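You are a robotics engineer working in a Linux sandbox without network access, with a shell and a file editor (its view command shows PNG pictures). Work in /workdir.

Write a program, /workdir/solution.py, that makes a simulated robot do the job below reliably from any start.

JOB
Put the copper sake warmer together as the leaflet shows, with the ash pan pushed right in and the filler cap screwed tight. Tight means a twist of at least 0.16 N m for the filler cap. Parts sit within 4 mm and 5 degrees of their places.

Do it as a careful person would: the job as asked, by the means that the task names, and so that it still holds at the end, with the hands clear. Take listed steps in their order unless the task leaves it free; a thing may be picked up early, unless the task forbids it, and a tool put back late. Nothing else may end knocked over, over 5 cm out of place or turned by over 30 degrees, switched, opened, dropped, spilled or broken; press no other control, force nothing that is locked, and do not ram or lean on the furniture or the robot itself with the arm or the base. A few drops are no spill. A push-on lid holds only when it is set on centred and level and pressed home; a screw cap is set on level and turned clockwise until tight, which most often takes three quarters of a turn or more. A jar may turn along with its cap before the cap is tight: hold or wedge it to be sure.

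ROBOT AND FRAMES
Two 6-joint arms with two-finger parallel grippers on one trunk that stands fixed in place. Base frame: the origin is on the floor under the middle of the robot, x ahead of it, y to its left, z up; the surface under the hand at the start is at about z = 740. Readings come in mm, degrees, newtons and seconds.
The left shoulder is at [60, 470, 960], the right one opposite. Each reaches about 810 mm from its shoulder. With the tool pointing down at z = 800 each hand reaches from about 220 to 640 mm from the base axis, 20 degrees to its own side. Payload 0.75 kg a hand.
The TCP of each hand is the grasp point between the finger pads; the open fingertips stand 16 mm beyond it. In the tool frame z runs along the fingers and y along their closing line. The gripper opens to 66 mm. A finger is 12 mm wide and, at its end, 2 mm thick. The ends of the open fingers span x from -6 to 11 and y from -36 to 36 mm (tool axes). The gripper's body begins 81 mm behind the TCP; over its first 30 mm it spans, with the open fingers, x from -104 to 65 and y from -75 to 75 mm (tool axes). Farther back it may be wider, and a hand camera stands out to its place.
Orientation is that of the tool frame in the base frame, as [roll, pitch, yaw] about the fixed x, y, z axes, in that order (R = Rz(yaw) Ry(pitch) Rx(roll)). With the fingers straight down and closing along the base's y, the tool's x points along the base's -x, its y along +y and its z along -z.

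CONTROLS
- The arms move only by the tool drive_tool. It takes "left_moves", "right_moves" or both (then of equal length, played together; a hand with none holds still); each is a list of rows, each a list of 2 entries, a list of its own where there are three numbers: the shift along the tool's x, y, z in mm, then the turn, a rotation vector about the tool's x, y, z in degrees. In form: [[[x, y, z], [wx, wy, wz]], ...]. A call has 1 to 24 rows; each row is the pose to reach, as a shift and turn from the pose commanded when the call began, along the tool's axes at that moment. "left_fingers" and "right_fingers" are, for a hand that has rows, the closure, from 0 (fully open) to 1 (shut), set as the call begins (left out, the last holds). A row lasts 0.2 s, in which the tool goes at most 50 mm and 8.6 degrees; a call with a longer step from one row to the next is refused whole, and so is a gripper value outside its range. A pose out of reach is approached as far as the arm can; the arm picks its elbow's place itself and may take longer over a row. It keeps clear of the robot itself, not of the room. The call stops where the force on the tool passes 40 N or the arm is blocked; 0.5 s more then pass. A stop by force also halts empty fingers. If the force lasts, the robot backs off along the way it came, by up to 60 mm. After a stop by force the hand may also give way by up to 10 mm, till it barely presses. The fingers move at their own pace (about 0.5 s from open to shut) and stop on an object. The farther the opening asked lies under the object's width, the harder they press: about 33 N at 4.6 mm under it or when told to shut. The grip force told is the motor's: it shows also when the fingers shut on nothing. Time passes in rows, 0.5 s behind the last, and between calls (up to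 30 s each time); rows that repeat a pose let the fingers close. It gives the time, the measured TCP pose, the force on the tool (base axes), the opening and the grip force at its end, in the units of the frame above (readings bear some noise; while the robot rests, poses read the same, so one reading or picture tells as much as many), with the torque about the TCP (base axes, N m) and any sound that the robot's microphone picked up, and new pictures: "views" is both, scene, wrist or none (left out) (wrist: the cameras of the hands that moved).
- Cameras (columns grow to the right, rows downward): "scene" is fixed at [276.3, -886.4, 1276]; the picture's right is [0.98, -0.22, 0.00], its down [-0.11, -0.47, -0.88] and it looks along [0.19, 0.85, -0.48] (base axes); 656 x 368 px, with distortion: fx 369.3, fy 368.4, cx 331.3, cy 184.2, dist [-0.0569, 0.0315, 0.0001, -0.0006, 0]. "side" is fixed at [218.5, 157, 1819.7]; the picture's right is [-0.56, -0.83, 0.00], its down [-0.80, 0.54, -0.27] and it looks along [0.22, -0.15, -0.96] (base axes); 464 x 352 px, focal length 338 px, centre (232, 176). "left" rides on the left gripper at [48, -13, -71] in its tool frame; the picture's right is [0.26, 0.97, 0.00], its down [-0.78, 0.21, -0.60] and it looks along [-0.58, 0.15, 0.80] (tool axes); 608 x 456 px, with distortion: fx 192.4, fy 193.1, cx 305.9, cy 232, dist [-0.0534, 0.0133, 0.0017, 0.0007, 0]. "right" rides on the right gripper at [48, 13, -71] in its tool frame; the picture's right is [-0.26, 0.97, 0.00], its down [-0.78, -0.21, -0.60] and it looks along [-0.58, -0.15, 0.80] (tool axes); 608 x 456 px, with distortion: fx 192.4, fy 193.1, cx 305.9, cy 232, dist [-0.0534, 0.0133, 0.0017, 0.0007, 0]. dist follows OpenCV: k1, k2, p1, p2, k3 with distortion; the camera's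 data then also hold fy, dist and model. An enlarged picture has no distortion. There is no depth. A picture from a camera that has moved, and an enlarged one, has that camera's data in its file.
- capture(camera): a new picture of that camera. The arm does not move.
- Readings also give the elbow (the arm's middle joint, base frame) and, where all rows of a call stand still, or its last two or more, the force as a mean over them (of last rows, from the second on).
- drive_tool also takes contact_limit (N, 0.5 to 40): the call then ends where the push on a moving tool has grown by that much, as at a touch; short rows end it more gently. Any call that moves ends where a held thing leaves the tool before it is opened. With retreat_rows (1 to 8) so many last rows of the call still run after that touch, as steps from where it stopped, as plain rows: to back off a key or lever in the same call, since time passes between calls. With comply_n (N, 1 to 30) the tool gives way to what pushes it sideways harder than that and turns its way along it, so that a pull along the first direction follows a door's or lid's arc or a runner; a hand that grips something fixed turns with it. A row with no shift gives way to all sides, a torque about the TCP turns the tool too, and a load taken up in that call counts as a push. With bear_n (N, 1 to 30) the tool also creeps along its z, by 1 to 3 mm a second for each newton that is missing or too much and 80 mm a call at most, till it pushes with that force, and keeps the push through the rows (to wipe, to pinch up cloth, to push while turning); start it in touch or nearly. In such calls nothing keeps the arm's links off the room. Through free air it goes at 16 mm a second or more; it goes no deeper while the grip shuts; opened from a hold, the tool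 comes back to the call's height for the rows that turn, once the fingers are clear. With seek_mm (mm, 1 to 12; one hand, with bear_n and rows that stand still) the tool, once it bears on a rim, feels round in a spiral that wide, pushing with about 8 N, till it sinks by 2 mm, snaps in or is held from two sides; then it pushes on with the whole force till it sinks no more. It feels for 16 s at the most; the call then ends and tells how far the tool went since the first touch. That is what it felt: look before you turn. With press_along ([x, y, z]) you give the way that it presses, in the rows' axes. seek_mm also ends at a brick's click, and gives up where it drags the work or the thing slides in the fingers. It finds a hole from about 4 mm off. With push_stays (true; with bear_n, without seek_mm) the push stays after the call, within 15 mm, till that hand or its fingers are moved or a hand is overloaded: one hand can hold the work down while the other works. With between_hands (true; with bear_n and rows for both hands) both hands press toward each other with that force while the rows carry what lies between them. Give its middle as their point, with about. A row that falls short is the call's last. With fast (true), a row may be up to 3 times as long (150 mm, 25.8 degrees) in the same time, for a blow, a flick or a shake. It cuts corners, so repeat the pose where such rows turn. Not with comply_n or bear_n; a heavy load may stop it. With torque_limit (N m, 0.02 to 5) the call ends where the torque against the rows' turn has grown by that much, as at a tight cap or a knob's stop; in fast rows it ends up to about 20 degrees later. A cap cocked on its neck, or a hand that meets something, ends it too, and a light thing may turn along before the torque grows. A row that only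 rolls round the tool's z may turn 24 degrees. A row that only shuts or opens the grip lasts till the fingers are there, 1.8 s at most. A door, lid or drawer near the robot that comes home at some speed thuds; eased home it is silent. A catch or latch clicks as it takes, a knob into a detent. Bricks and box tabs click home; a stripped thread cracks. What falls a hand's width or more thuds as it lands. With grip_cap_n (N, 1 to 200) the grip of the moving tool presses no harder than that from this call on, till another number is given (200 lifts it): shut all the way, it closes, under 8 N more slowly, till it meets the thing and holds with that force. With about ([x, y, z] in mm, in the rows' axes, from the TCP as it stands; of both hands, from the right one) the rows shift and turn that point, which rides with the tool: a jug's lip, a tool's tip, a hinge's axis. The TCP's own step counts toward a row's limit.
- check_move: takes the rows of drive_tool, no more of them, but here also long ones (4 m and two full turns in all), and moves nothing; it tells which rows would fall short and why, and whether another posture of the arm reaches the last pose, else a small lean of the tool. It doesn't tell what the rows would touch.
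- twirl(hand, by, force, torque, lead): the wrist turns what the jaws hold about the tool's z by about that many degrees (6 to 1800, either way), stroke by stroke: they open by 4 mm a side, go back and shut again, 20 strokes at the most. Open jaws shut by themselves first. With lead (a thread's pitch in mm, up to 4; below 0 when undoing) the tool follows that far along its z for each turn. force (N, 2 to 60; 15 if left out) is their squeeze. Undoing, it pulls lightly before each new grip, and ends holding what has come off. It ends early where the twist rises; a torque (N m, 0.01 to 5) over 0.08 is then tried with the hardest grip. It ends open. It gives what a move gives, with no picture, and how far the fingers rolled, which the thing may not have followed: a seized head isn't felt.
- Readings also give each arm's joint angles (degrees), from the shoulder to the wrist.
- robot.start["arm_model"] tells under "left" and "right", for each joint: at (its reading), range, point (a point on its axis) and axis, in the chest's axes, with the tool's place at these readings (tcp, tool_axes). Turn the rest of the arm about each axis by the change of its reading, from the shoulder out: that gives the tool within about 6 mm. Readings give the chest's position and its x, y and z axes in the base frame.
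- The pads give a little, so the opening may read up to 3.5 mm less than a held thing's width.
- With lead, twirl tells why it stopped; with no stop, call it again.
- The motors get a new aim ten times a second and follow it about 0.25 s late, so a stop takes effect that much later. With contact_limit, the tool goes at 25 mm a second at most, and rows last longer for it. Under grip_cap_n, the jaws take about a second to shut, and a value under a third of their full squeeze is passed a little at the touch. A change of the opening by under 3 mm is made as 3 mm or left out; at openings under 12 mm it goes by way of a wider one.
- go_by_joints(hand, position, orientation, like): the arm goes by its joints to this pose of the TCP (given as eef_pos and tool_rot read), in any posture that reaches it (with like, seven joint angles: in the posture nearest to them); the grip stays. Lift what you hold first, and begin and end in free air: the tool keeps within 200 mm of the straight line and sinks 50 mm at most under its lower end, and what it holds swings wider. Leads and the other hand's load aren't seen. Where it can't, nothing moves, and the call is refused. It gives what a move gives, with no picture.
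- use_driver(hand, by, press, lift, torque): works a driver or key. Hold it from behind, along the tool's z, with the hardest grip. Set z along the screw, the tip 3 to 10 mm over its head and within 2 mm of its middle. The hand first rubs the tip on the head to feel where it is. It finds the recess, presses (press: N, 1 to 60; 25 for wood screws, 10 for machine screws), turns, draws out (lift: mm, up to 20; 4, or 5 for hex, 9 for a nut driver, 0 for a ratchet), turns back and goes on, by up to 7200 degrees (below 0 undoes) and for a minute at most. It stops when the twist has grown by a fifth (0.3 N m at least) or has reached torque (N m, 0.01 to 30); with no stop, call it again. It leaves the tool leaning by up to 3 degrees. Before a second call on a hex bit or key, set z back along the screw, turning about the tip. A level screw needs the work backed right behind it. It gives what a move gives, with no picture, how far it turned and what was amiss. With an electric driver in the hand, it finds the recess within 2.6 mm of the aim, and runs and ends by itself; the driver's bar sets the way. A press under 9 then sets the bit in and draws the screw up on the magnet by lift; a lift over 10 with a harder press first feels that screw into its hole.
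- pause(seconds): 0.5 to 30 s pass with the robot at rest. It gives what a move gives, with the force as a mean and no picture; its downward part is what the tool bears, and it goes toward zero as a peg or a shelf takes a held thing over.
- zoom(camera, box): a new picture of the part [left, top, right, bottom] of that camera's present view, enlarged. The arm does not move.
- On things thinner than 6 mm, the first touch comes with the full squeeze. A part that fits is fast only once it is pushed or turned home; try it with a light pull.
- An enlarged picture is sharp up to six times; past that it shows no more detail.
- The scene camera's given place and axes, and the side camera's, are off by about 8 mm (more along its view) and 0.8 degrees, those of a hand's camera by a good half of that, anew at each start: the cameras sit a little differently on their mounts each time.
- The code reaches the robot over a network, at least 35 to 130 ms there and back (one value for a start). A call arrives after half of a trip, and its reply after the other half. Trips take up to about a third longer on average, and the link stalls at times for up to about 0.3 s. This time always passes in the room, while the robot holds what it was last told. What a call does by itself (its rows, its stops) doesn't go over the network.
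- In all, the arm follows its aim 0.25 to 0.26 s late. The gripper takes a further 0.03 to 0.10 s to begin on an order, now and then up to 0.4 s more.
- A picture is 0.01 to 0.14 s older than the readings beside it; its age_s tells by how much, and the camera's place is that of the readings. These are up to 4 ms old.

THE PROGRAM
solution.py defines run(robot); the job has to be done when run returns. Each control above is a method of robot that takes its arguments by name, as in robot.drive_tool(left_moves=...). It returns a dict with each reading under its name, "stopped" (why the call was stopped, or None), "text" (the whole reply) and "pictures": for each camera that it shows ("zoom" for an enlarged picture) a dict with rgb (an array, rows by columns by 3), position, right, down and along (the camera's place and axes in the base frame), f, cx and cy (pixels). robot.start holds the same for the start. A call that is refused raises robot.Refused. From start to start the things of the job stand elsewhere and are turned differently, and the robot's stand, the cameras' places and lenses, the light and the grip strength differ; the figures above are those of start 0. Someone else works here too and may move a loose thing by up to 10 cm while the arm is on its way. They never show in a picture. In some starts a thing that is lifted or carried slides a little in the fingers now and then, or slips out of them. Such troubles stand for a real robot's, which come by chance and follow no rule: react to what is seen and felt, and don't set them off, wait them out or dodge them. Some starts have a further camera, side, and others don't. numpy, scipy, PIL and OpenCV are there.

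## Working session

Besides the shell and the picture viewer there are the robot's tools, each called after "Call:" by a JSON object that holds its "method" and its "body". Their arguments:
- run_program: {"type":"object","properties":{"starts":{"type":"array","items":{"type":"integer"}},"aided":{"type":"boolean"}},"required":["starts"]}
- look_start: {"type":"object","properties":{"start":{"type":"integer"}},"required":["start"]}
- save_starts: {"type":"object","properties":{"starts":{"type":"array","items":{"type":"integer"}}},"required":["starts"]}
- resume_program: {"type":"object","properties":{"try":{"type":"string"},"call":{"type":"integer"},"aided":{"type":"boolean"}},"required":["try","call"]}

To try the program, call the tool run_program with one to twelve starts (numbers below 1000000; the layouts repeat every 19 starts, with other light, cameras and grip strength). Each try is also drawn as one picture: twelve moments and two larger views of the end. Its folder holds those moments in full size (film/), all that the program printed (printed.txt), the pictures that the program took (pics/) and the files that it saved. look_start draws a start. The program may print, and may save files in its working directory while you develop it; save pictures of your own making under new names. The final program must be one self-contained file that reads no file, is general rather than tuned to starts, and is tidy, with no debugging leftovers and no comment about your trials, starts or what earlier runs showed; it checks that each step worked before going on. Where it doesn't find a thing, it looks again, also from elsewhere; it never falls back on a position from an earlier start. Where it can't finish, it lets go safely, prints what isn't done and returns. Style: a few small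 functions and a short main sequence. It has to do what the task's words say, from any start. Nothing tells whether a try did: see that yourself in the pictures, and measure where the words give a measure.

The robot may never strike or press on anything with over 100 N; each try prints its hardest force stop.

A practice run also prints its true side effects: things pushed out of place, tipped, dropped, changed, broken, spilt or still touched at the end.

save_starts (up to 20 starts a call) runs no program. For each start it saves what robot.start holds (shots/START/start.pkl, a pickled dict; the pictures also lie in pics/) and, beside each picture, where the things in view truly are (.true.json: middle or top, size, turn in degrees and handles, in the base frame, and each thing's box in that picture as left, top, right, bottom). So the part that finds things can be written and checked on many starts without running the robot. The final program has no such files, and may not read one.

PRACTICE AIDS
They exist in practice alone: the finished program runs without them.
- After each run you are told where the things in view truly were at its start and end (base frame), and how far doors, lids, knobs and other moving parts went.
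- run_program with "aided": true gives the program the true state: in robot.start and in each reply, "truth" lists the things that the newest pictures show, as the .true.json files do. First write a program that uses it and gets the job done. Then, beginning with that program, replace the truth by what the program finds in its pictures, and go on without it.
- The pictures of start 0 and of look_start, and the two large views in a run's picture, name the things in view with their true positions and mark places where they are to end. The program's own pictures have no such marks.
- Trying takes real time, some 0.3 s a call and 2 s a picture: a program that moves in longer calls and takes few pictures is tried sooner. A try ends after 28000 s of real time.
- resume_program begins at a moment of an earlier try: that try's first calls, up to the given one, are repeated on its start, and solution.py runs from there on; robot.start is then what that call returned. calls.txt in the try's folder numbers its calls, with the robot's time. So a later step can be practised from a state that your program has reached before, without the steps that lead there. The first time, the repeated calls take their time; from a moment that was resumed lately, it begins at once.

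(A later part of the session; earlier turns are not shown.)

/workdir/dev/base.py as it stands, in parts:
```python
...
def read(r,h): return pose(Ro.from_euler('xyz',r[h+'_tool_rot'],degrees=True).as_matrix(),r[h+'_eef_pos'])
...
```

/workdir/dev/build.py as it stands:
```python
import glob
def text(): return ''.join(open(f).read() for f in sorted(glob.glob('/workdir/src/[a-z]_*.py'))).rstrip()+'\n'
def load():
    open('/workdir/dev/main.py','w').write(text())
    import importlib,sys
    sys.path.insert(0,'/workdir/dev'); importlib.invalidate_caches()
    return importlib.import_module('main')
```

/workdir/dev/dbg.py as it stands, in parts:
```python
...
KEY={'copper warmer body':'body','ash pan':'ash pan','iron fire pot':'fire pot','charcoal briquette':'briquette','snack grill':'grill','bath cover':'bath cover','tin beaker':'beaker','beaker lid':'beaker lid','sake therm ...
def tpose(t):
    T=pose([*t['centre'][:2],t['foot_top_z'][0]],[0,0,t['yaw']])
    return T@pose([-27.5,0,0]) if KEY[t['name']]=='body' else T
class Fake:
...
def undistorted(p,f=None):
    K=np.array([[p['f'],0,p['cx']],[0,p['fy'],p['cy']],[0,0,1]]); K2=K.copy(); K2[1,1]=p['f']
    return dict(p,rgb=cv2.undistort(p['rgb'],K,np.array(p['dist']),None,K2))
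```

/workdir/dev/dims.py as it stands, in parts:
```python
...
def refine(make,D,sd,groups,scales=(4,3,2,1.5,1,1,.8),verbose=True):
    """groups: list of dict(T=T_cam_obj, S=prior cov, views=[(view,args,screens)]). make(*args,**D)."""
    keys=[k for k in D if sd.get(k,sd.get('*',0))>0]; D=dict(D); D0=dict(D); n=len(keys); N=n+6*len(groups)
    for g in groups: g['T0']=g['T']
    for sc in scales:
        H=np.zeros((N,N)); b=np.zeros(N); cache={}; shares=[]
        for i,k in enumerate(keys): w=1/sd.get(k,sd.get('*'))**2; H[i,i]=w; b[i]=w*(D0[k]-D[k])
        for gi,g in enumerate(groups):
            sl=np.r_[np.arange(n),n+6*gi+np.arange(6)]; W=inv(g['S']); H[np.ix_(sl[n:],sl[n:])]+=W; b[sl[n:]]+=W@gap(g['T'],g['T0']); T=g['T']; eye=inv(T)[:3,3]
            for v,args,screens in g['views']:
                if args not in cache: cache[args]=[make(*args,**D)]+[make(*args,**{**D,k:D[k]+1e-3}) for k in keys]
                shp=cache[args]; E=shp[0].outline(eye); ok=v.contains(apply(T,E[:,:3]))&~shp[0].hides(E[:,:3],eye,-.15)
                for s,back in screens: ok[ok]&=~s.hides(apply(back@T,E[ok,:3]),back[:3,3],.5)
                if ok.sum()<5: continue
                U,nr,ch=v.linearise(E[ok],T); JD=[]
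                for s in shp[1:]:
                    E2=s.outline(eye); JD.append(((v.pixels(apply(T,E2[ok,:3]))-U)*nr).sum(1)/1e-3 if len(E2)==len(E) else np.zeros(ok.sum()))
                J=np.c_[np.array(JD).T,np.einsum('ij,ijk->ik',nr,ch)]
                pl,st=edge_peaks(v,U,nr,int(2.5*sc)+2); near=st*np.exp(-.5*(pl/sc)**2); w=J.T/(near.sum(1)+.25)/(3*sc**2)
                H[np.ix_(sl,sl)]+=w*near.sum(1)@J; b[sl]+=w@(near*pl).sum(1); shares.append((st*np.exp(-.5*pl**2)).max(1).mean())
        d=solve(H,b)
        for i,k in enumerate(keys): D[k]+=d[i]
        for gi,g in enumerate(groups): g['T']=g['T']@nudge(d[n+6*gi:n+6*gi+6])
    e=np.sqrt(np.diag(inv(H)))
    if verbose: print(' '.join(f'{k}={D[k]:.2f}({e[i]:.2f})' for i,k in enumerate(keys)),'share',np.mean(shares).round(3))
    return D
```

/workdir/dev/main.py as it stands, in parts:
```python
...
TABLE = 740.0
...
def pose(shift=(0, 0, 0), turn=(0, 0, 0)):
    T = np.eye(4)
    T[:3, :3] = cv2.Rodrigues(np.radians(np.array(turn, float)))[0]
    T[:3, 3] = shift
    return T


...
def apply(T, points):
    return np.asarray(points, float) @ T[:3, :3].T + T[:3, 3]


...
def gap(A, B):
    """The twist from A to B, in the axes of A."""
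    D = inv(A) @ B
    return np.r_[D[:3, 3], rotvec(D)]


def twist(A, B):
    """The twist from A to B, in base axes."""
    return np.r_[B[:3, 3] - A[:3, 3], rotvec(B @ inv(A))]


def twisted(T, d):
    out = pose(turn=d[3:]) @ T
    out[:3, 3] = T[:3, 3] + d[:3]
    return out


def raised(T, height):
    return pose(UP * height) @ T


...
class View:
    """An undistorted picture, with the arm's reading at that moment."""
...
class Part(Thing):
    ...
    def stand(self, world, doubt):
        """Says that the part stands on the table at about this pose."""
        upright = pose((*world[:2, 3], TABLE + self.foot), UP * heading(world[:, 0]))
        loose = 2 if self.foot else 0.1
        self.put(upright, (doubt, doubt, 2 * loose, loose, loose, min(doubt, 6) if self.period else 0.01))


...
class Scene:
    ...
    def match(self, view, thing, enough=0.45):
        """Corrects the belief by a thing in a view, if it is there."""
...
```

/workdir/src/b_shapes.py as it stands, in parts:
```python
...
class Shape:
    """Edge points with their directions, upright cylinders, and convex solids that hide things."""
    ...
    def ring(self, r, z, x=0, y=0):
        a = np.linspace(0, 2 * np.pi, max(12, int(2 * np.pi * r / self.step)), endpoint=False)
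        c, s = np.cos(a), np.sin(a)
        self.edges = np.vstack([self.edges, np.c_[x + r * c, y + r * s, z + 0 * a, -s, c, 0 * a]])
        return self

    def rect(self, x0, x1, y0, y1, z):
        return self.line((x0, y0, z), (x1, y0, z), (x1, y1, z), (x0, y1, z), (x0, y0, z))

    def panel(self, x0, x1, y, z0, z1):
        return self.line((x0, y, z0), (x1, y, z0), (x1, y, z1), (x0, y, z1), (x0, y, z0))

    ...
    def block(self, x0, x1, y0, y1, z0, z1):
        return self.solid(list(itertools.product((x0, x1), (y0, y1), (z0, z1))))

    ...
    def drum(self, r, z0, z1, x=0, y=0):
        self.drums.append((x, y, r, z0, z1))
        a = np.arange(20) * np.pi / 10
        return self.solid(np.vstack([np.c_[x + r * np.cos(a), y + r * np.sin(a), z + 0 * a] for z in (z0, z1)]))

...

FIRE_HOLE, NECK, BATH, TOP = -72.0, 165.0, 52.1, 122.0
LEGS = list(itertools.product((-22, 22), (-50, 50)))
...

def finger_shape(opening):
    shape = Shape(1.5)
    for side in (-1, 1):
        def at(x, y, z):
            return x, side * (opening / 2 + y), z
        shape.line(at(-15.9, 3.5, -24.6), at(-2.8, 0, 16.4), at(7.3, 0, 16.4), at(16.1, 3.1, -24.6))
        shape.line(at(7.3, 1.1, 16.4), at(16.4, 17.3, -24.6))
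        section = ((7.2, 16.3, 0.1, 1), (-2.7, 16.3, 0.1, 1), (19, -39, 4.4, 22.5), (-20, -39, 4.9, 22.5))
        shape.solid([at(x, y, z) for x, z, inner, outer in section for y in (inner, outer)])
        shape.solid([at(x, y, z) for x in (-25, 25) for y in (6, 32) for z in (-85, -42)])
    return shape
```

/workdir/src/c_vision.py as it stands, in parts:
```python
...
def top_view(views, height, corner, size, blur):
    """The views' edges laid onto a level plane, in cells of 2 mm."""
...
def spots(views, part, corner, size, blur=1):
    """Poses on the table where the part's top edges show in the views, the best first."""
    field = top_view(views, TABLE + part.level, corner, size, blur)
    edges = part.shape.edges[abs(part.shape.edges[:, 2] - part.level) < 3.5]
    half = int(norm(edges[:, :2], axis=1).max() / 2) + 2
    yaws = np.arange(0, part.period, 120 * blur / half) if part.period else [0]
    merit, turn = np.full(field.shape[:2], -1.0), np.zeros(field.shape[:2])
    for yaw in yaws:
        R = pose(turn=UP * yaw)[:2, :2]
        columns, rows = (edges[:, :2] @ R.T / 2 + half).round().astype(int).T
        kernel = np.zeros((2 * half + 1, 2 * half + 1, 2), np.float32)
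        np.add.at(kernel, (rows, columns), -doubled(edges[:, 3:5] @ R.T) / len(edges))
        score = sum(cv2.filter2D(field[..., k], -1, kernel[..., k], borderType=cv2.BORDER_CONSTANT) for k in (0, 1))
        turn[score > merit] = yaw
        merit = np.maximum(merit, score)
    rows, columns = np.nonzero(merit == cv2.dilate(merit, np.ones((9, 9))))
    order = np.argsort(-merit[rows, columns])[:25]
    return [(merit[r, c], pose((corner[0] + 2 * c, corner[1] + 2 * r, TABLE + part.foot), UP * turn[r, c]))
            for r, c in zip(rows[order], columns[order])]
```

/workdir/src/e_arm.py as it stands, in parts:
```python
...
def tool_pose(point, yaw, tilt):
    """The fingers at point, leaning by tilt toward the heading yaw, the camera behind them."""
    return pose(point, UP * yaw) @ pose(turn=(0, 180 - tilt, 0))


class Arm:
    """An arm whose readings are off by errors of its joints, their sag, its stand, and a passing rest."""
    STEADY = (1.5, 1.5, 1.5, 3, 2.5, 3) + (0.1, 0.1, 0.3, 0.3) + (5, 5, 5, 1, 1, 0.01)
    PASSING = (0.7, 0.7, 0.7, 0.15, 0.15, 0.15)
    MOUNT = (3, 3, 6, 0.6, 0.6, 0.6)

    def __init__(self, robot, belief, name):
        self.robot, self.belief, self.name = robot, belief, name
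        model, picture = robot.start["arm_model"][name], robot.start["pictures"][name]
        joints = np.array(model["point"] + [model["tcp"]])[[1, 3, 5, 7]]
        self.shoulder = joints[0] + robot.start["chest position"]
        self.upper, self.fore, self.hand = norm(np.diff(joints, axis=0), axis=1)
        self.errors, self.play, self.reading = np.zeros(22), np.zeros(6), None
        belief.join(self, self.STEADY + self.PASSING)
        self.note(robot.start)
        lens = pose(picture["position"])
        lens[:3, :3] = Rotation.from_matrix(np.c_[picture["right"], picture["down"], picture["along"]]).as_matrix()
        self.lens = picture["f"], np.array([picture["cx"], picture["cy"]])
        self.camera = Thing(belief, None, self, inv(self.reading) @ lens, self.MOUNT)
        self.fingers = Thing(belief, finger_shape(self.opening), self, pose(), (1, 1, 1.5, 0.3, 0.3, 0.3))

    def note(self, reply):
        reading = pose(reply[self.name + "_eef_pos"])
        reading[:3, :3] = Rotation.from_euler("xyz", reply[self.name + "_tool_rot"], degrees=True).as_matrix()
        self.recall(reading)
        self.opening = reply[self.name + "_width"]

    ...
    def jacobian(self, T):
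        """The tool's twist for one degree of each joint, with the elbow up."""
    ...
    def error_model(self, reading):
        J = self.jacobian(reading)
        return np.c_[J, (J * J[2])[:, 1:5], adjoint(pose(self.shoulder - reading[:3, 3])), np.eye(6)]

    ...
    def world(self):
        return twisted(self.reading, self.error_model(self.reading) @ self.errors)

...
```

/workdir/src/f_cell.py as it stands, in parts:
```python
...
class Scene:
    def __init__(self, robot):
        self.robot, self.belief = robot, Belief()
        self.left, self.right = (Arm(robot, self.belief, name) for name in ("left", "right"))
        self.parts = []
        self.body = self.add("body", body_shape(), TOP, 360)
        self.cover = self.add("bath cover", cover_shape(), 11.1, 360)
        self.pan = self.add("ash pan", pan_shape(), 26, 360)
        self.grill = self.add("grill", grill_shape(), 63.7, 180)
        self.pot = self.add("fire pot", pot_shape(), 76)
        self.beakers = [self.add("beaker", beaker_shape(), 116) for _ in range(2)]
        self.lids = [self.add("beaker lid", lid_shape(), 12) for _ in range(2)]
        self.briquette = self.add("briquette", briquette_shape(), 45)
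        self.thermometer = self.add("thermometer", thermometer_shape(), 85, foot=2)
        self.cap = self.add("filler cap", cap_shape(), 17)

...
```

```bash
cd /workdir/dev; python3 - <<'E'
s=open('dims.py').read()
s=s.replace("""; T=g['T']; eye=inv(T)[:3,3]
            for v,args,screens in g['views']:
""","""
            for v,args,screens,*C in g['views']:
                T=C[0]@g['T'] if C else g['T']; eye=inv(T)[:3,3]
""")
open('dims.py','w').write(s)
E
cat > pm.py <<'E'
from dims import *
D={
'body':dict(L=125.2,W=70,H=125,bx0=-12.5,bx1=116.7,by=61.8,hx=-72,hr=28.7,lx=22,ly=50,lr=3.5,s0=-107.9,s1=-36.8,sz0=10.9,sz1=38.2,nx=165,nr=11,nt=10,cr=15,cz0=121,cz1=125,p0=18.5,p1=87.5,pz0=48.4,pz1=84.5,nz=138),
'ash pan':dict(w=35,y1=73.5,y0=-22.6,h=24,t=3.1,pw=40,pt=2.9,pz0=0,ph=31,hw=6.8,hy=-73,hz0=3,hz1=27,z0=0),
'fire pot':dict(r=28,ri=23.2,h=76,hc=75.3,r0=27.9,z0=.2),
'briquette':dict(r=22,h=46,hr=2.9,R=12.5,z0=.5),
'grill':dict(a=27,b=56,h=64,z0=54,ia=19,ib=45,lx=22,ly=50,lr=2.75,f=0),
'bath cover':dict(a=69,b=66.9,z0=7,z1=10,x1=-33,x2=33,hy=24,hr=24.8,tx=36,ty=-37,tr=3.06,k0=-43,k1=-2,ky0=-35.6,ky1=-22.1,kh=33),
'beaker':dict(r=24,ri=21,h=116,hc=115.5,z0=.5),
'beaker lid':dict(r=25,z0=7,z1=11,rt=23,zt=13,kr=7,kz=27,kt=6,h=29),
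'filler cap':dict(r=15.5,zt=16,rt=13.5,h=19,z0=0),
'thermometer':dict(r=18,z0=69.7,z1=82.6,rt=16.1,h=84,sr=2.2),
}
def body(L,W,H,bx0,bx1,by,hx,hr,lx,ly,lr,s0,s1,sz0,sz1,nx,nr,nt,cr,cz0,cz1,p0,p1,pz0,pz1,nz):
    s=Shape(4).box(-L,L,-W,W,0,H,False).rect(bx0,bx1,-by,by,H).ring(hr,H,hx).panel(s0,s1,-W,sz0,sz1).panel(p0,p1,-W,pz0,pz1)
    for x in(-lx,lx):
        for y in(-ly,ly): s.ring(lr,H,hx+x,y)
    return s.drum(nr,cz1,nz-1,nx).ring(nt,nz,nx).drum(cr,cz0,cz1,nx).ring(cr,cz1,nx).block(L,nx+13,-12,12,70,cz0)
def pan(w,y1,y0,h,t,pw,pt,pz0,ph,hw,hy,hz0,hz1,z0):
    return Shape().box(-w,w,y0,y1,z0,h).rect(t-w,w-t,y0+t,y1-t,h).box(-pw,pw,y0-pt,y0,pz0,ph).box(-hw,hw,hy,y0-pt,hz0,hz1)
def pot(r,ri,h,hc,r0,z0): return Shape().drum(r-.0,z0+.3,hc).ring(r,hc).ring(ri,h).ring(r0,z0)
def briq(r,h,hr,R,z0): return Shape().drum(r,z0,h).ring(r,h).ring(r,z0).ring(hr,h)
def grill(a,b,h,z0,ia,ib,lx,ly,lr,f):
    s=Shape().box(-a,a,-b,b,z0,h).rect(-ia,ia,-ib,ib,h)
    for x in(-lx,lx):
        for y in(-ly,ly): s.drum(lr,f,z0,x,y).ring(lr,f,x,y)
    return s
def cover(a,b,z0,z1,x1,x2,hy,hr,tx,ty,tr,k0,k1,ky0,ky1,kh):
    return Shape().box(-a,a,-b,b,z0,z1).ring(hr,z1,x1,hy).ring(hr,z1,x2,hy).ring(tr,z1,tx,ty).box(k0,k1,ky0,ky1,z1,kh)
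def beaker(r,ri,h,hc,z0): return Shape().drum(r,z0,hc).ring(r,hc).ring(ri,h).ring(r,z0)
def lid(r,z0,z1,rt,zt,kr,kz,kt,h): return Shape(2).drum(r,z0,z1).ring(r,z0).ring(r,z1).ring(rt,zt).drum(kr,zt,kz).ring(kr,zt).ring(kt,h)
def cap(r,zt,rt,h,z0): return Shape(2).drum(r,z0,zt).ring(r,z0).ring(r,zt).ring(rt,h)
def therm(r,z0,z1,rt,h,sr): return Shape(2).drum(r,z0,z1).ring(r,z0).ring(r,z1).ring(rt,h).drum(sr,45,z0)
MK={'body':body,'ash pan':pan,'fire pot':pot,'briquette':briq,'grill':grill,'bath cover':cover,'beaker':beaker,'beaker lid':lid,'filler cap':cap,'thermometer':therm}
E
cat > t3.py <<'E'
from pm import *
import os,gc
T19=pickle.load(open('../truth19.pkl','rb'))
def views(run):
    f=f'/tmp/v_{run}.pkl'
    if not os.path.exists(f):
        L=pickle.load(open(f'../runs/{run}/log.pkl','rb')); out=[]; last=None
        for e in L[1:]:
            r=e[2]
            if 'left_eef_pos' in r: last={k:v for k,v in r.items() if k not in('pictures','truth')}
            for n,p in r.get('pictures',{}).items():
                h=e[1].get('camera',n)
                if h in('left','right') and not(n=='zoom' and p['f']<300): out.append((h,last,p if n=='zoom' else undistorted(p)))
        pickle.dump((L[0][2],out),open(f,'wb'))
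    return pickle.load(open(f,'rb'))
def track(run,s):
    st,V=views(run); S=Scene(Fake(st))
    for t in T19[s]:
        if t['name'] in KEY:
            p=[p for p in S.parts if p.name==KEY[t['name']] and p.T is None][0]; p.stand(tpose(t),.6); p.truth=p.T.copy(); p.shape=MK[p.name](**D[p.name])
    for a in(S.left,S.right): S.match(View(undistorted(st['pictures'][a.name]),a),a.fingers)
    out={p:[] for p in S.parts}; seen=[]
    for k,(h,r,p) in enumerate(V):
        a=getattr(S,h); a.note(r); v=View(p,a)
        ok=[part for part in S.parts if S.match(v,part)]
        v.fields={}; v.rgb=None
        if p['f']>300 and k>3:
            for part in ok:
                if v.f/norm(part.world[:3,3]-v.T[:3,3])>1.3: out[part].append((v,(),S.screens(a,part),inv(v.T)))
    print(run,[(p.name[:4],gap(p.truth,p.T)[2].round(1)) for p in S.parts],S.left.errors[6:10],S.right.errors[6:10])
    return [(p.name,dict(T=p.T,S=np.diag([2,2,.05,.1,.1,1 if p.period else .01] if not p.foot else [2,2,1,2,2,.01])**2,views=sorted(out[p],key=lambda x:-x[0].f/norm(p.world[:3,3]-x[0].T[:3,3]))[:8])) for p in S.parts]
for it in range(2):
    G=track('004_start0',0)+track('007_start0',0)+track('007_start1',1)+track('007_start2',2)
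    for n in D:
        print(n,end=': '); D[n]=refine(MK[n],D[n],{'*':1.5},[g for m,g in G if m==n and g['views']],scales=(2.5,2,1.5,1,1,.8))
    del G; gc.collect()
pickle.dump(D,open('D.pkl','wb'))
E
time python3 t3.py
```

```text
004_start0 [('body', np.float64(0.8)), ('bath', np.float64(-0.2)), ('ash ', np.float64(0.4)), ('gril', np.float64(-0.4)), ('fire', np.float64(-0.4)), ('beak', np.float64(-0.2)), ('beak', np.float64(-0.3)), ('beak', np.float64(0.1)), ('beak', np.float64(0.3)), ('briq', np.float64(-0.3)), ('ther', np.float64(2.0)), ('fill', np.float64(0.2))] [ 0.03 -0.02  0.08  0.03] [ 0.01 -0.   -0.08 -0.07]
007_start0 [('body', np.float64(0.6)), ('bath', np.float64(0.0)), ('ash ', np.float64(0.3)), ('gril', np.float64(-0.5)), ('fire', np.float64(-0.3)), ('beak', np.float64(-0.5)), ('beak', np.float64(-0.2)), ('beak', np.float64(0.2)), ('beak', np.float64(0.1)), ('briq', np.float64(0.1)), ('ther', np.float64(1.6)), ('fill', np.float64(0.1))] [ 0.03 -0.01 -0.03 -0.13] [-0.    0.05  0.02 -0.05]
007_start1 [('body', np.float64(0.5)), ('bath', np.float64(-0.5)), ('ash ', np.float64(-0.5)), ('gril', np.float64(-0.4)), ('fire', np.float64(-0.3)), ('beak', np.float64(-0.1)), ('beak', np.float64(-0.2)), ('beak', np.float64(0.6)), ('beak', np.float64(0.4)), ('briq', np.float64(0.0)), ('ther', np.float64(1.8)), ('fill', np.float64(0.5))] [ 0.01 -0.01  0.    0.03] [-0.    0.03  0.01 -0.01]
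007_start2 [('body', np.float64(1.0)), ('bath', np.float64(-0.3)), ('ash ', np.float64(-0.5)), ('gril', np.float64(-0.4)), ('fire', np.float64(-0.2)), ('beak', np.float64(-0.2)), ('beak', np.float64(-0.3)), ('beak', np.float64(0.3)), ('beak', np.float64(0.3)), ('briq', np.float64(0.1)), ('ther', np.float64(1.9)), ('fill', np.float64(0.2))] [ 0.    0.03  0.   -0.04] [ 0.01 -0.   -0.02 -0.03]
body: L=125.21(0.07) W=70.03(0.07) H=125.14(0.09) bx0=-12.40(0.14) bx1=116.57(0.10) by=62.03(0.11) hx=-71.97(0.14) hr=28.79(0.07) lx=22.00(0.09) ly=50.00(0.09) lr=3.61(0.06) s0=-107.97(0.16) s1=-36.65(0.17) sz0=10.74(0.16) sz1=38.18(0.16) nx=165.48(0.15) nr=10.47(0.15) nt=9.42(0.12) cr=14.94(0.10) cz0=121.00(1.50) cz1=125.42(0.31) p0=19.11(0.13) p1=87.50(1.50) pz0=48.52(0.22) pz1=84.75(0.20) nz=137.42(0.28) share 0.881
ash pan: w=35.25(0.04) y1=73.54(0.70) y0=-22.52(0.70) h=24.31(0.12) t=3.30(0.05) pw=39.79(0.06) pt=2.89(0.06) pz0=0.09(0.22) ph=30.70(0.17) hw=6.49(0.05) hy=-73.13(0.70) hz0=3.68(0.74) hz1=27.53(0.32) z0=-0.64(0.19) share 0.685
fire pot: r=28.05(0.03) ri=23.30(0.04) h=76.05(0.10) hc=75.64(0.09) r0=28.01(0.09) z0=0.97(0.22) share 0.721
briquette: r=22.10(0.02) h=45.71(0.12) hr=2.76(0.05) R=12.50(1.50) z0=0.07(0.29) share 0.708
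grill: a=26.96(0.04) b=56.05(0.04) h=63.98(0.06) z0=54.02(0.08) ia=19.15(0.06) ib=45.11(0.05) lx=22.01(0.04) ly=50.19(0.03) lr=2.74(0.02) f=0.33(0.14) share 0.67
bath cover: a=69.04(0.04) b=66.81(0.05) z0=7.21(0.09) z1=10.21(0.06) x1=-33.00(0.08) x2=32.99(0.08) hy=23.87(0.06) hr=24.82(0.04) tx=35.95(0.19) ty=-36.98(0.18) tr=3.01(0.12) k0=-43.32(0.14) k1=-1.71(0.23) ky0=-35.52(0.08) ky1=-22.11(0.09) kh=33.25(0.15) share 0.844
beaker: r=23.94(0.03) ri=20.93(0.04) h=116.21(0.09) hc=115.94(0.09) z0=1.53(0.20) share 0.753
beaker lid: r=25.00(0.03) z0=7.23(0.19) z1=11.21(0.17) rt=22.92(0.03) zt=13.17(0.16) kr=6.99(0.04) kz=27.00(1.50) kt=6.01(0.05) h=29.23(0.15) share 0.851
filler cap: r=15.72(0.03) zt=16.71(0.13) rt=13.89(0.03) h=19.11(0.12) z0=0.50(0.18) share 0.632
thermometer: r=18.00(0.03) z0=69.47(0.66) z1=82.41(0.66) rt=16.13(0.04) h=83.77(0.66) sr=2.25(0.12) share 0.83
004_start0 [('body', np.float64(0.9)), ('bath', np.float64(-0.1)), ('ash ', np.float64(0.3)), ('gril', np.float64(-0.3)), ('fire', np.float64(-0.4)), ('beak', np.float64(-0.3)), ('beak', np.float64(-0.4)), ('beak', np.float64(0.0)), ('beak', np.float64(0.3)), ('briq', np.float64(-0.2)), ('ther', np.float64(2.4)), ('fill', np.float64(-0.0))] [ 0.03 -0.01  0.07  0.03] [ 0.    0.01 -0.06 -0.07]
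007_start0 [('body', np.float64(0.7)), ('bath', np.float64(-0.0)), ('ash ', np.float64(0.1)), ('gril', np.float64(-0.4)), ('fire', np.float64(-0.4)), ('beak', np.float64(-0.4)), ('beak', np.float64(-0.1)), ('beak', np.float64(0.0)), ('beak', np.float64(0.1)), ('briq', np.float64(0.6)), ('ther', np.float64(1.8)), ('fill', np.float64(-0.1))] [ 0.05 -0.02 -0.06 -0.12] [-0.    0.06  0.04 -0.06]
007_start1 [('body', np.float64(0.6)), ('bath', np.float64(-0.5)), ('ash ', np.float64(-0.5)), ('gril', np.float64(-0.4)), ('fire', np.float64(-0.5)), ('beak', np.float64(-0.1)), ('beak', np.float64(-0.1)), ('beak', np.float64(0.6)), ('beak', np.float64(0.4)), ('briq', np.float64(0.2)), ('ther', np.float64(2.1)), ('fill', np.float64(0.3))] [ 0.01 -0.   -0.    0.01] [ 0.01  0.03  0.01 -0.01]
007_start2 [('body', np.float64(1.0)), ('bath', np.float64(-0.3)), ('ash ', np.float64(-0.7)), ('gril', np.float64(-0.3)), ('fire', np.float64(-0.4)), ('beak', np.float64(-0.2)), ('beak', np.float64(-0.2)), ('beak', np.float64(0.3)), ('beak', np.float64(0.3)), ('briq', np.float64(0.4)), ('ther', np.float64(2.2)), ('fill', np.float64(0.2))] [ 0.02 -0.02 -0.01 -0.02] [ 0.01  0.   -0.02 -0.05]
body: L=125.21(0.07) W=70.08(0.07) H=125.24(0.09) bx0=-12.36(0.14) bx1=116.57(0.10) by=62.07(0.11) hx=-71.96(0.14) hr=28.81(0.07) lx=22.01(0.09) ly=50.04(0.09) lr=3.61(0.06) s0=-107.90(0.16) s1=-36.50(0.17) sz0=10.71(0.16) sz1=38.18(0.16) nx=165.50(0.15) nr=10.47(0.15) nt=9.42(0.12) cr=14.93(0.10) cz0=121.00(1.50) cz1=125.62(0.31) p0=19.23(0.13) p1=87.50(1.50) pz0=48.61(0.22) pz1=84.84(0.21) nz=137.61(0.28) share 0.887
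ash pan: w=35.25(0.04) y1=73.53(0.70) y0=-22.61(0.70) h=24.57(0.12) t=3.27(0.05) pw=39.78(0.06) pt=2.84(0.06) pz0=0.14(0.22) ph=30.81(0.17) hw=5.93(0.05) hy=-73.01(0.70) hz0=2.65(0.75) hz1=26.00(0.38) z0=-0.66(0.19) share 0.707
fire pot: r=28.11(0.03) ri=23.36(0.04) h=76.22(0.10) hc=75.85(0.09) r0=28.06(0.09) z0=1.26(0.22) share 0.719
briquette: r=22.12(0.02) h=45.51(0.12) hr=2.74(0.06) R=12.50(1.50) z0=-0.21(0.30) share 0.7
grill: a=26.97(0.04) b=56.14(0.04) h=63.99(0.06) z0=54.00(0.08) ia=19.35(0.06) ib=45.18(0.05) lx=22.04(0.04) ly=50.30(0.03) lr=2.74(0.02) f=0.28(0.14) share 0.674
bath cover: a=69.04(0.04) b=66.72(0.05) z0=7.34(0.09) z1=10.35(0.06) x1=-33.00(0.08) x2=33.00(0.08) hy=23.81(0.06) hr=24.81(0.04) tx=36.02(0.19) ty=-36.95(0.18) tr=3.00(0.12) k0=-43.33(0.14) k1=-1.56(0.19) ky0=-35.51(0.08) ky1=-22.11(0.09) kh=33.37(0.15) share 0.834
beaker: r=23.91(0.03) ri=20.89(0.04) h=116.54(0.08) hc=116.26(0.09) z0=2.29(0.21) share 0.782
beaker lid: r=25.01(0.03) z0=7.31(0.19) z1=11.29(0.17) rt=22.94(0.03) zt=13.28(0.16) kr=7.02(0.04) kz=27.00(1.50) kt=6.02(0.05) h=29.31(0.15) share 0.863
filler cap: r=15.94(0.03) zt=17.26(0.12) rt=13.91(0.03) h=19.32(0.11) z0=1.07(0.17) share 0.743
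thermometer: r=17.99(0.03) z0=69.33(0.66) z1=82.28(0.66) rt=16.12(0.04) h=83.65(0.66) sr=2.21(0.12) share 0.839
real	2m34.969s
user	5m1.959s
sys	0m1.402s
```

```bash
cd /workdir/src; python3 - <<'E'
s=open('b_shapes.py').read()
a=s.index("FIRE_HOLE, NECK"); b=s.index("def finger_shape")
s=s[:a]+'''FIRE_HOLE, NECK, BATH, TOP = -72.0, 165.5, 52.1, 126.0
LEGS = list(itertools.product((-22, 22), (-50.1, 50.1)))


def body_shape():
    shape = Shape(4).box(-125.2, 125.2, -70, 70, 0, TOP, foot=False).rect(-12.4, 116.6, -62, 62, TOP)
    shape.ring(28.8, TOP, FIRE_HOLE).panel(-107.8, -36.4, -70, 11.4, 38.9).panel(19.2, 85, -70, 49.3, 85.5)
    for x, y in LEGS:
        shape.ring(3.6, TOP, FIRE_HOLE + x, y)
    shape.drum(10.5, TOP, 137, NECK).ring(9.4, 138.2, NECK).drum(15, 121, TOP, NECK).ring(15, TOP, NECK)
    return shape.block(125, NECK + 13, -12, 12, 70, 121)


def pan_shape():
    shape = Shape().box(-35.2, 35.2, -22.6, 73.5, 0, 24.7).rect(-32, 32, -19.4, 70.3, 24.7)
    return shape.box(-39.8, 39.8, -25.5, -22.6, 0, 31).box(-6, 6, -73, -25.5, 3, 26.5)


def pot_shape():
    return Shape().drum(28, 1, 75.5).ring(28, 75.5).ring(23.3, 76).ring(28, 1)


def briquette_shape():
    return Shape().drum(22.1, 0, 45.7).ring(22.1, 45.7).ring(22.1, 0).ring(2.8, 45.7)


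def grill_shape():
    shape = Shape().box(-27, 27, -56, 56, 54, 64).rect(-19.1, 19.1, -45.1, 45.1, 64)
    for x, y in LEGS:
        shape.drum(2.75, 0.3, 54, x, y).ring(2.75, 0.3, x, y)
    return shape


def cover_shape():
    shape = Shape().box(-69, 69, -66.8, 66.8, 7, 10).box(-43.3, -1.7, -35.5, -22.1, 10, 33.2)
    return shape.ring(24.8, 10, -33, 23.9).ring(24.8, 10, 33, 23.9).ring(3, 10, 36, -37)


def beaker_shape():
    return Shape().drum(24, 1.5, 115.7).ring(24, 115.7).ring(21, 116).ring(24, 1.5)


def lid_shape():
    return Shape(2).drum(25, 7, 11).ring(25, 7).ring(25, 11).ring(23, 13).drum(7, 13, 27).ring(7, 13).ring(6, 29)


def thermometer_shape():
    return Shape(2).drum(18, 69.7, 82.6).ring(18, 69.7).ring(18, 82.6).ring(16.1, 84).drum(2.2, 0, 69.7)


def cap_shape():
    return Shape(2).drum(15.9, 1, 17).ring(15.9, 1).ring(15.9, 17).ring(13.9, 19)


'''+s[b:]
open('b_shapes.py','w').write(s)
s=open('f_cell.py').read()
s=s.replace("cover_shape(), 11.1,","cover_shape(), 10,").replace("63.7, 180","64, 180").replace("briquette_shape(), 45","briquette_shape(), 46").replace("thermometer_shape(), 85, foot=2","thermometer_shape(), 83, foot=3.5").replace("cap_shape(), 17","cap_shape(), 18")
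open('f_cell.py','w').write(s)
s=open('c_vision.py').read()
s=s.replace("top_view(views, TABLE + part.level,","top_view(views, TABLE + part.foot + part.level,")
open('c_vision.py','w').write(s)
s=open('e_arm.py').read()
s=s.replace("        self.errors, self.play, self.reading = np.zeros(22), np.zeros(6), None\n","        self.errors, self.reading = np.zeros(22), None\n")
s=s.replace("        self.note(robot.start)\n","        self.note(robot.start)\n        self.command = self.reading\n")
s=s.rstrip()+'''

    def as_read(self, T):
        """What the arm will read when it truly stands at T."""
        guess = twisted(T, -self.error_model(T) @ self.errors)
        return twisted(T, -self.error_model(guess) @ self.errors)

    def slack(self, T):
        """How much farther the arm could stretch from the pose T."""
        wrist = T[:3, 3] - self.hand * T[:3, 2] - self.shoulder
        return min(self.upper + self.fore - 6 - norm(wrist), norm(wrist[:2]) - 170)

    def call(self, control, **arguments):
        reply = getattr(self.robot, control)(**arguments)
        self.note(reply)
        if abs(self.opening - self.drawn) > 0.3:
            self.fingers.shape, self.drawn = finger_shape(self.opening), self.opening
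        return reply

    def send(self, poses, **options):
        rows = [gap(self.command, T).reshape(2, 3).tolist() for T in poses]
        self.command = poses[-1]
        return self.call("drive_tool", **{self.name + "_moves": rows}, **options)

    def move(self, goal, speed=150, touching=False, **options):
        """Goes straight to a true pose. Each joint's aim leads it by the friction that it has to overcome."""
        start, way = self.reading, twist(self.reading, self.as_read(goal))
        length = max(norm(way[:3]), 5 * norm(way[3:]))
        if length > 400:
            self.move(twisted(self.world, twist(self.world, goal) / 2), speed, touching, **options)
            return self.move(goal, speed, touching, **options)
        share = np.linspace(0, 1, int(np.clip(length / speed * 5 + 3, 3, 22)))
        path = [twisted(start, way * s) for s in share - 0.5 * np.sin(2 * np.pi * share) / (2 * np.pi)]
        lead, aims, turned = solve(self.jacobian(start), twist(start, self.command)), [], 0
        for before, T in zip(path, path[1:]):
            J = self.jacobian(T)
            step, friction = solve(J, twist(before, T)), self.FRICTION + [0, 0.056 * abs(J[2, 1]), 0, 0, 0, 0]
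            lead, turned = np.clip(lead + self.GAIN * step, -friction, friction), turned + step
            aims.append(twisted(T, J @ lead))
        reply = self.send(aims + aims[-1:], **options)
        if not touching:
            J = self.jacobian(self.reading)
            seen = solve(J, twist(self.reading, self.command))
            trust = 1 if reply["stopped"] else np.minimum(1, abs(turned) / self.TRUST)
            self.command = twisted(self.reading, J @ (seen + trust * (lead - seen)))
        return reply

    def off(self, goal):
        miss = twist(self.world, goal)
        return max(norm(miss[:3]), 2 * norm(miss[3:]))

    def settle(self, goal, within=1.0, speed=150, tries=4):
        """Goes to a true pose and corrects till the readings agree."""
        for _ in range(tries):
            if self.off(goal) > within:
                self.move(goal, speed)

    def grip(self, opening):
        self.send([self.command] * 4, **{self.name + "_fingers": float(np.clip(1 - opening / 66, 0, 1))})

    def view(self, points=None):
        """A picture enlarged onto some points of the base frame, or of all that lies before the fingers."""
        f, centre = self.lens
        middle, width = centre - [0, 0.42 * f], 2.1 * f
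        if points is not None:
            seen = apply(inv(self.camera.world), points)
            pixels = np.clip(seen[:, :2] / np.maximum(seen[:, 2:], 20) * f + centre, 0, 2 * centre)
            middle = (pixels.min(0) + pixels.max(0)) / 2
            width = np.clip((np.ptp(pixels, axis=0) * [1, 4 / 3]).max() + 30, 100, 1.9 * centre[0])
        half = width * np.array([0.5, 0.375])
        middle = np.clip(middle, half, np.maximum(half, self.picture_size - half))
        box = [int(edge) for edge in np.r_[middle - half, middle + half]]
        return View(self.robot.zoom(camera=self.name, box=box)["pictures"]["zoom"], self)


'''
s=s.replace("    MOUNT = (3, 3, 6, 0.6, 0.6, 0.6)\n","    MOUNT = (3, 3, 6, 0.6, 0.6, 0.6)\n    FRICTION = np.array([0.12, 0.3, 0.45, 0.12, 0.15, 0.12])\n    GAIN, TRUST = 20, 1.5\n")
s=s.replace("""        self.lens = picture["f"], np.array([picture["cx"], picture["cy"]])
""","""        self.lens = picture["f"], np.array([picture["cx"], picture["cy"]])
        self.picture_size, self.drawn = np.array(picture["rgb"].shape[1::-1]), self.opening
""")
open('e_arm.py','w').write(s)
E
cd ../dev; cat > rec.py <<'E'
import pickle,time
class Recorder:
    """Passes calls on to the robot and keeps them."""
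    def __init__(s,robot): s.robot=robot; s.start=robot.start; s.Refused=robot.Refused; s.n=0; s.file=open('log.pkl','wb'); s.put(('start',{},robot.start))
    def put(s,e): pickle.dump(e,s.file); s.file.flush()
    def __getattr__(s,name):
        if name.startswith('__'): raise AttributeError(name)
        def f(**k):
            r=getattr(s.robot,name)(**k); s.n+=1; s.last=r; s.put((name,k,r)); return r
        return f
def entries(path):
    with open(path,'rb') as f:
        while True:
            try: yield pickle.load(f)
            except EOFError: return
E
cat > ../solution.py <<'E'
import sys; sys.path.insert(0,'/workdir/dev')
from dbg import *
from rec import Recorder
def run(robot):
    S=Scene(Recorder(robot)); rng=np.random.default_rng(2); a=S.left
    S.right.move(tool_pose([330,-470,1050],0,0))
    for name,fr,gain,trust in(('ff',1,20,1.5),('none',0,20,1e9),('ff-trust5',1,20,5),('ff8',1,8,1.5)):
        Arm.FRICTION=np.array([0.12,0.3,0.45,0.12,0.15,0.12]); Arm.GAIN=gain if fr else 0; Arm.TRUST=trust
        if not fr: continue
        E=[]
        for p,yaw,tilt in(([500,30,950],-40,30),([420,150,920],-20,15)):
            G=tool_pose(p,yaw,tilt); a.move(G); print(name,'long',twist(G,a.world))
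            for k in range(7):
                G2=twisted(G,rng.normal(0,1,6)*[3,3,3,.7,.7,.7]); e=[]
                for j in range(3): a.move(G2); e.append(twist(G2,a.world))
                for dz in(-6,-30):
                    G3=raised(a.world,dz); a.move(G3,40); e.append(twist(G3,a.world))
                a.move(G); E.append(e)
        print(name); print(np.sqrt((np.array(E)**2).mean(0)))
E

```

```text
(no output)
```

Call:
{"method": "run_program", "body": {"starts": [1]}}

```text
start 1: the program ran to its end; ended at 345 s after 259 calls; force stops 0; side effects: none; picture: runs/010_start1/film.png
truly, at the start (base frame, mm): copper warmer body middle [631.0, -73.0, 809.0], turned -67.0 degrees; ash pan middle [512.0, 196.0, 755.0], turned -87.0 degrees; iron fire pot middle [527.0, 335.0, 778.0], turned -92.0 degrees; charcoal briquette middle [417.0, 305.0, 763.0], turned -114.0 degrees; snack grill middle [697.0, 223.0, 772.0], turned 25.0 degrees; bath cover middle [433.0, -392.0, 757.0], turned -110.0 degrees; tin beaker middle [618.0, -300.0, 798.0], turned -73.0 degrees; beaker lid middle [346.0, -24.0, 754.0], turned -118.0 degrees; tin beaker middle [629.0, -419.0, 798.0], turned -114.0 degrees; beaker lid middle [356.0, -192.0, 754.0], turned -91.0 degrees; sake thermometer middle [629.0, 354.0, 786.0], turned -90.0 degrees; filler cap middle [427.0, 29.0, 749.0], turned -97.0 degrees
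truly, at the end (base frame, mm): copper warmer body middle [631.0, -73.0, 809.0], turned -67.0 degrees; ash pan middle [512.0, 196.0, 755.0], turned -87.0 degrees; iron fire pot middle [527.0, 335.0, 778.0], turned -92.0 degrees; charcoal briquette middle [417.0, 305.0, 763.0], turned -114.0 degrees; snack grill middle [697.0, 223.0, 772.0], turned 25.0 degrees; bath cover middle [433.0, -392.0, 757.0], turned -110.0 degrees; tin beaker middle [618.0, -300.0, 798.0], turned -73.0 degrees; beaker lid middle [346.0, -24.0, 754.0], turned -118.0 degrees; tin beaker middle [629.0, -419.0, 798.0], turned -114.0 degrees; beaker lid middle [356.0, -192.0, 754.0], turned -91.0 degrees; sake thermometer middle [629.0, 354.0, 786.0], turned -90.0 degrees; filler cap middle [427.0, 29.0, 749.0], turned -97.0 degrees
ff long [-1.2  -0.2  -6.9   0.45  0.67  0.05]
ff long [ 0.5  -0.3   1.2  -0.23 -0.34 -0.33]
ff
[[0.64 0.92 0.45 0.15 0.17 0.17]
 [0.35 0.5  0.63 0.19 0.13 0.21]
 [0.7  0.48 0.91 0.17 0.17 0.15]
 [0.58 0.44 1.02 0.12 0.16 0.14]
 [0.32 0.38 0.78 0.09 0.07 0.12]]
ff-trust5 long [-0.1   1.   -2.2   0.32  0.38  0.1 ]
ff-trust5 long [-1.3   0.7   1.2  -0.07 -0.19 -0.  ]
ff-trust5
[[1.03 0.59 0.71 0.18 0.19 0.16]
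 [0.57 0.78 0.91 0.18 0.17 0.13]
 [0.69 0.58 0.73 0.1  0.18 0.1 ]
 [0.44 0.5  0.81 0.11 0.14 0.09]
 [0.49 0.69 0.55 0.05 0.09 0.14]]
ff8 long [-1.2  -0.7  -3.3   0.46  0.27 -0.3 ]
ff8 long [-0.3  -0.1   1.6  -0.4   0.04 -0.1 ]
ff8
[[0.8  1.02 1.15 0.18 0.16 0.2 ]
 [0.8  0.81 0.9  0.23 0.13 0.16]
 [0.63 0.63 0.8  0.21 0.15 0.19]
 [0.36 0.45 0.76 0.13 0.14 0.11]
 [0.26 0.44 0.95 0.07 0.08 0.14]]
```

```bash
cd /workdir; cat > solution.py <<'E'
import sys; sys.path.insert(0,'/workdir/dev')
from dbg import *
from rec import Recorder
def run(robot):
    S=Scene(Recorder(robot))
    S.right.move(tool_pose([300,-470,1050],0,0),250)
    for a,sg in((S.left,1),(S.right,-1)):
        for x,y,z,yaw,tilt in((430,40,1060,-10,25),(370,40,1000,-35,0),(520,140,1020,15,15),(400,240,1020,-45,20),(550,330,1000,-10,15),(370,330,1000,10,0)):
            a.move(tool_pose([x,y*sg,z],yaw*sg,tilt),250); a.view()
        a.move(tool_pose([300,470*sg,1050],0,0),250)
E

```

```text
(no output)
```

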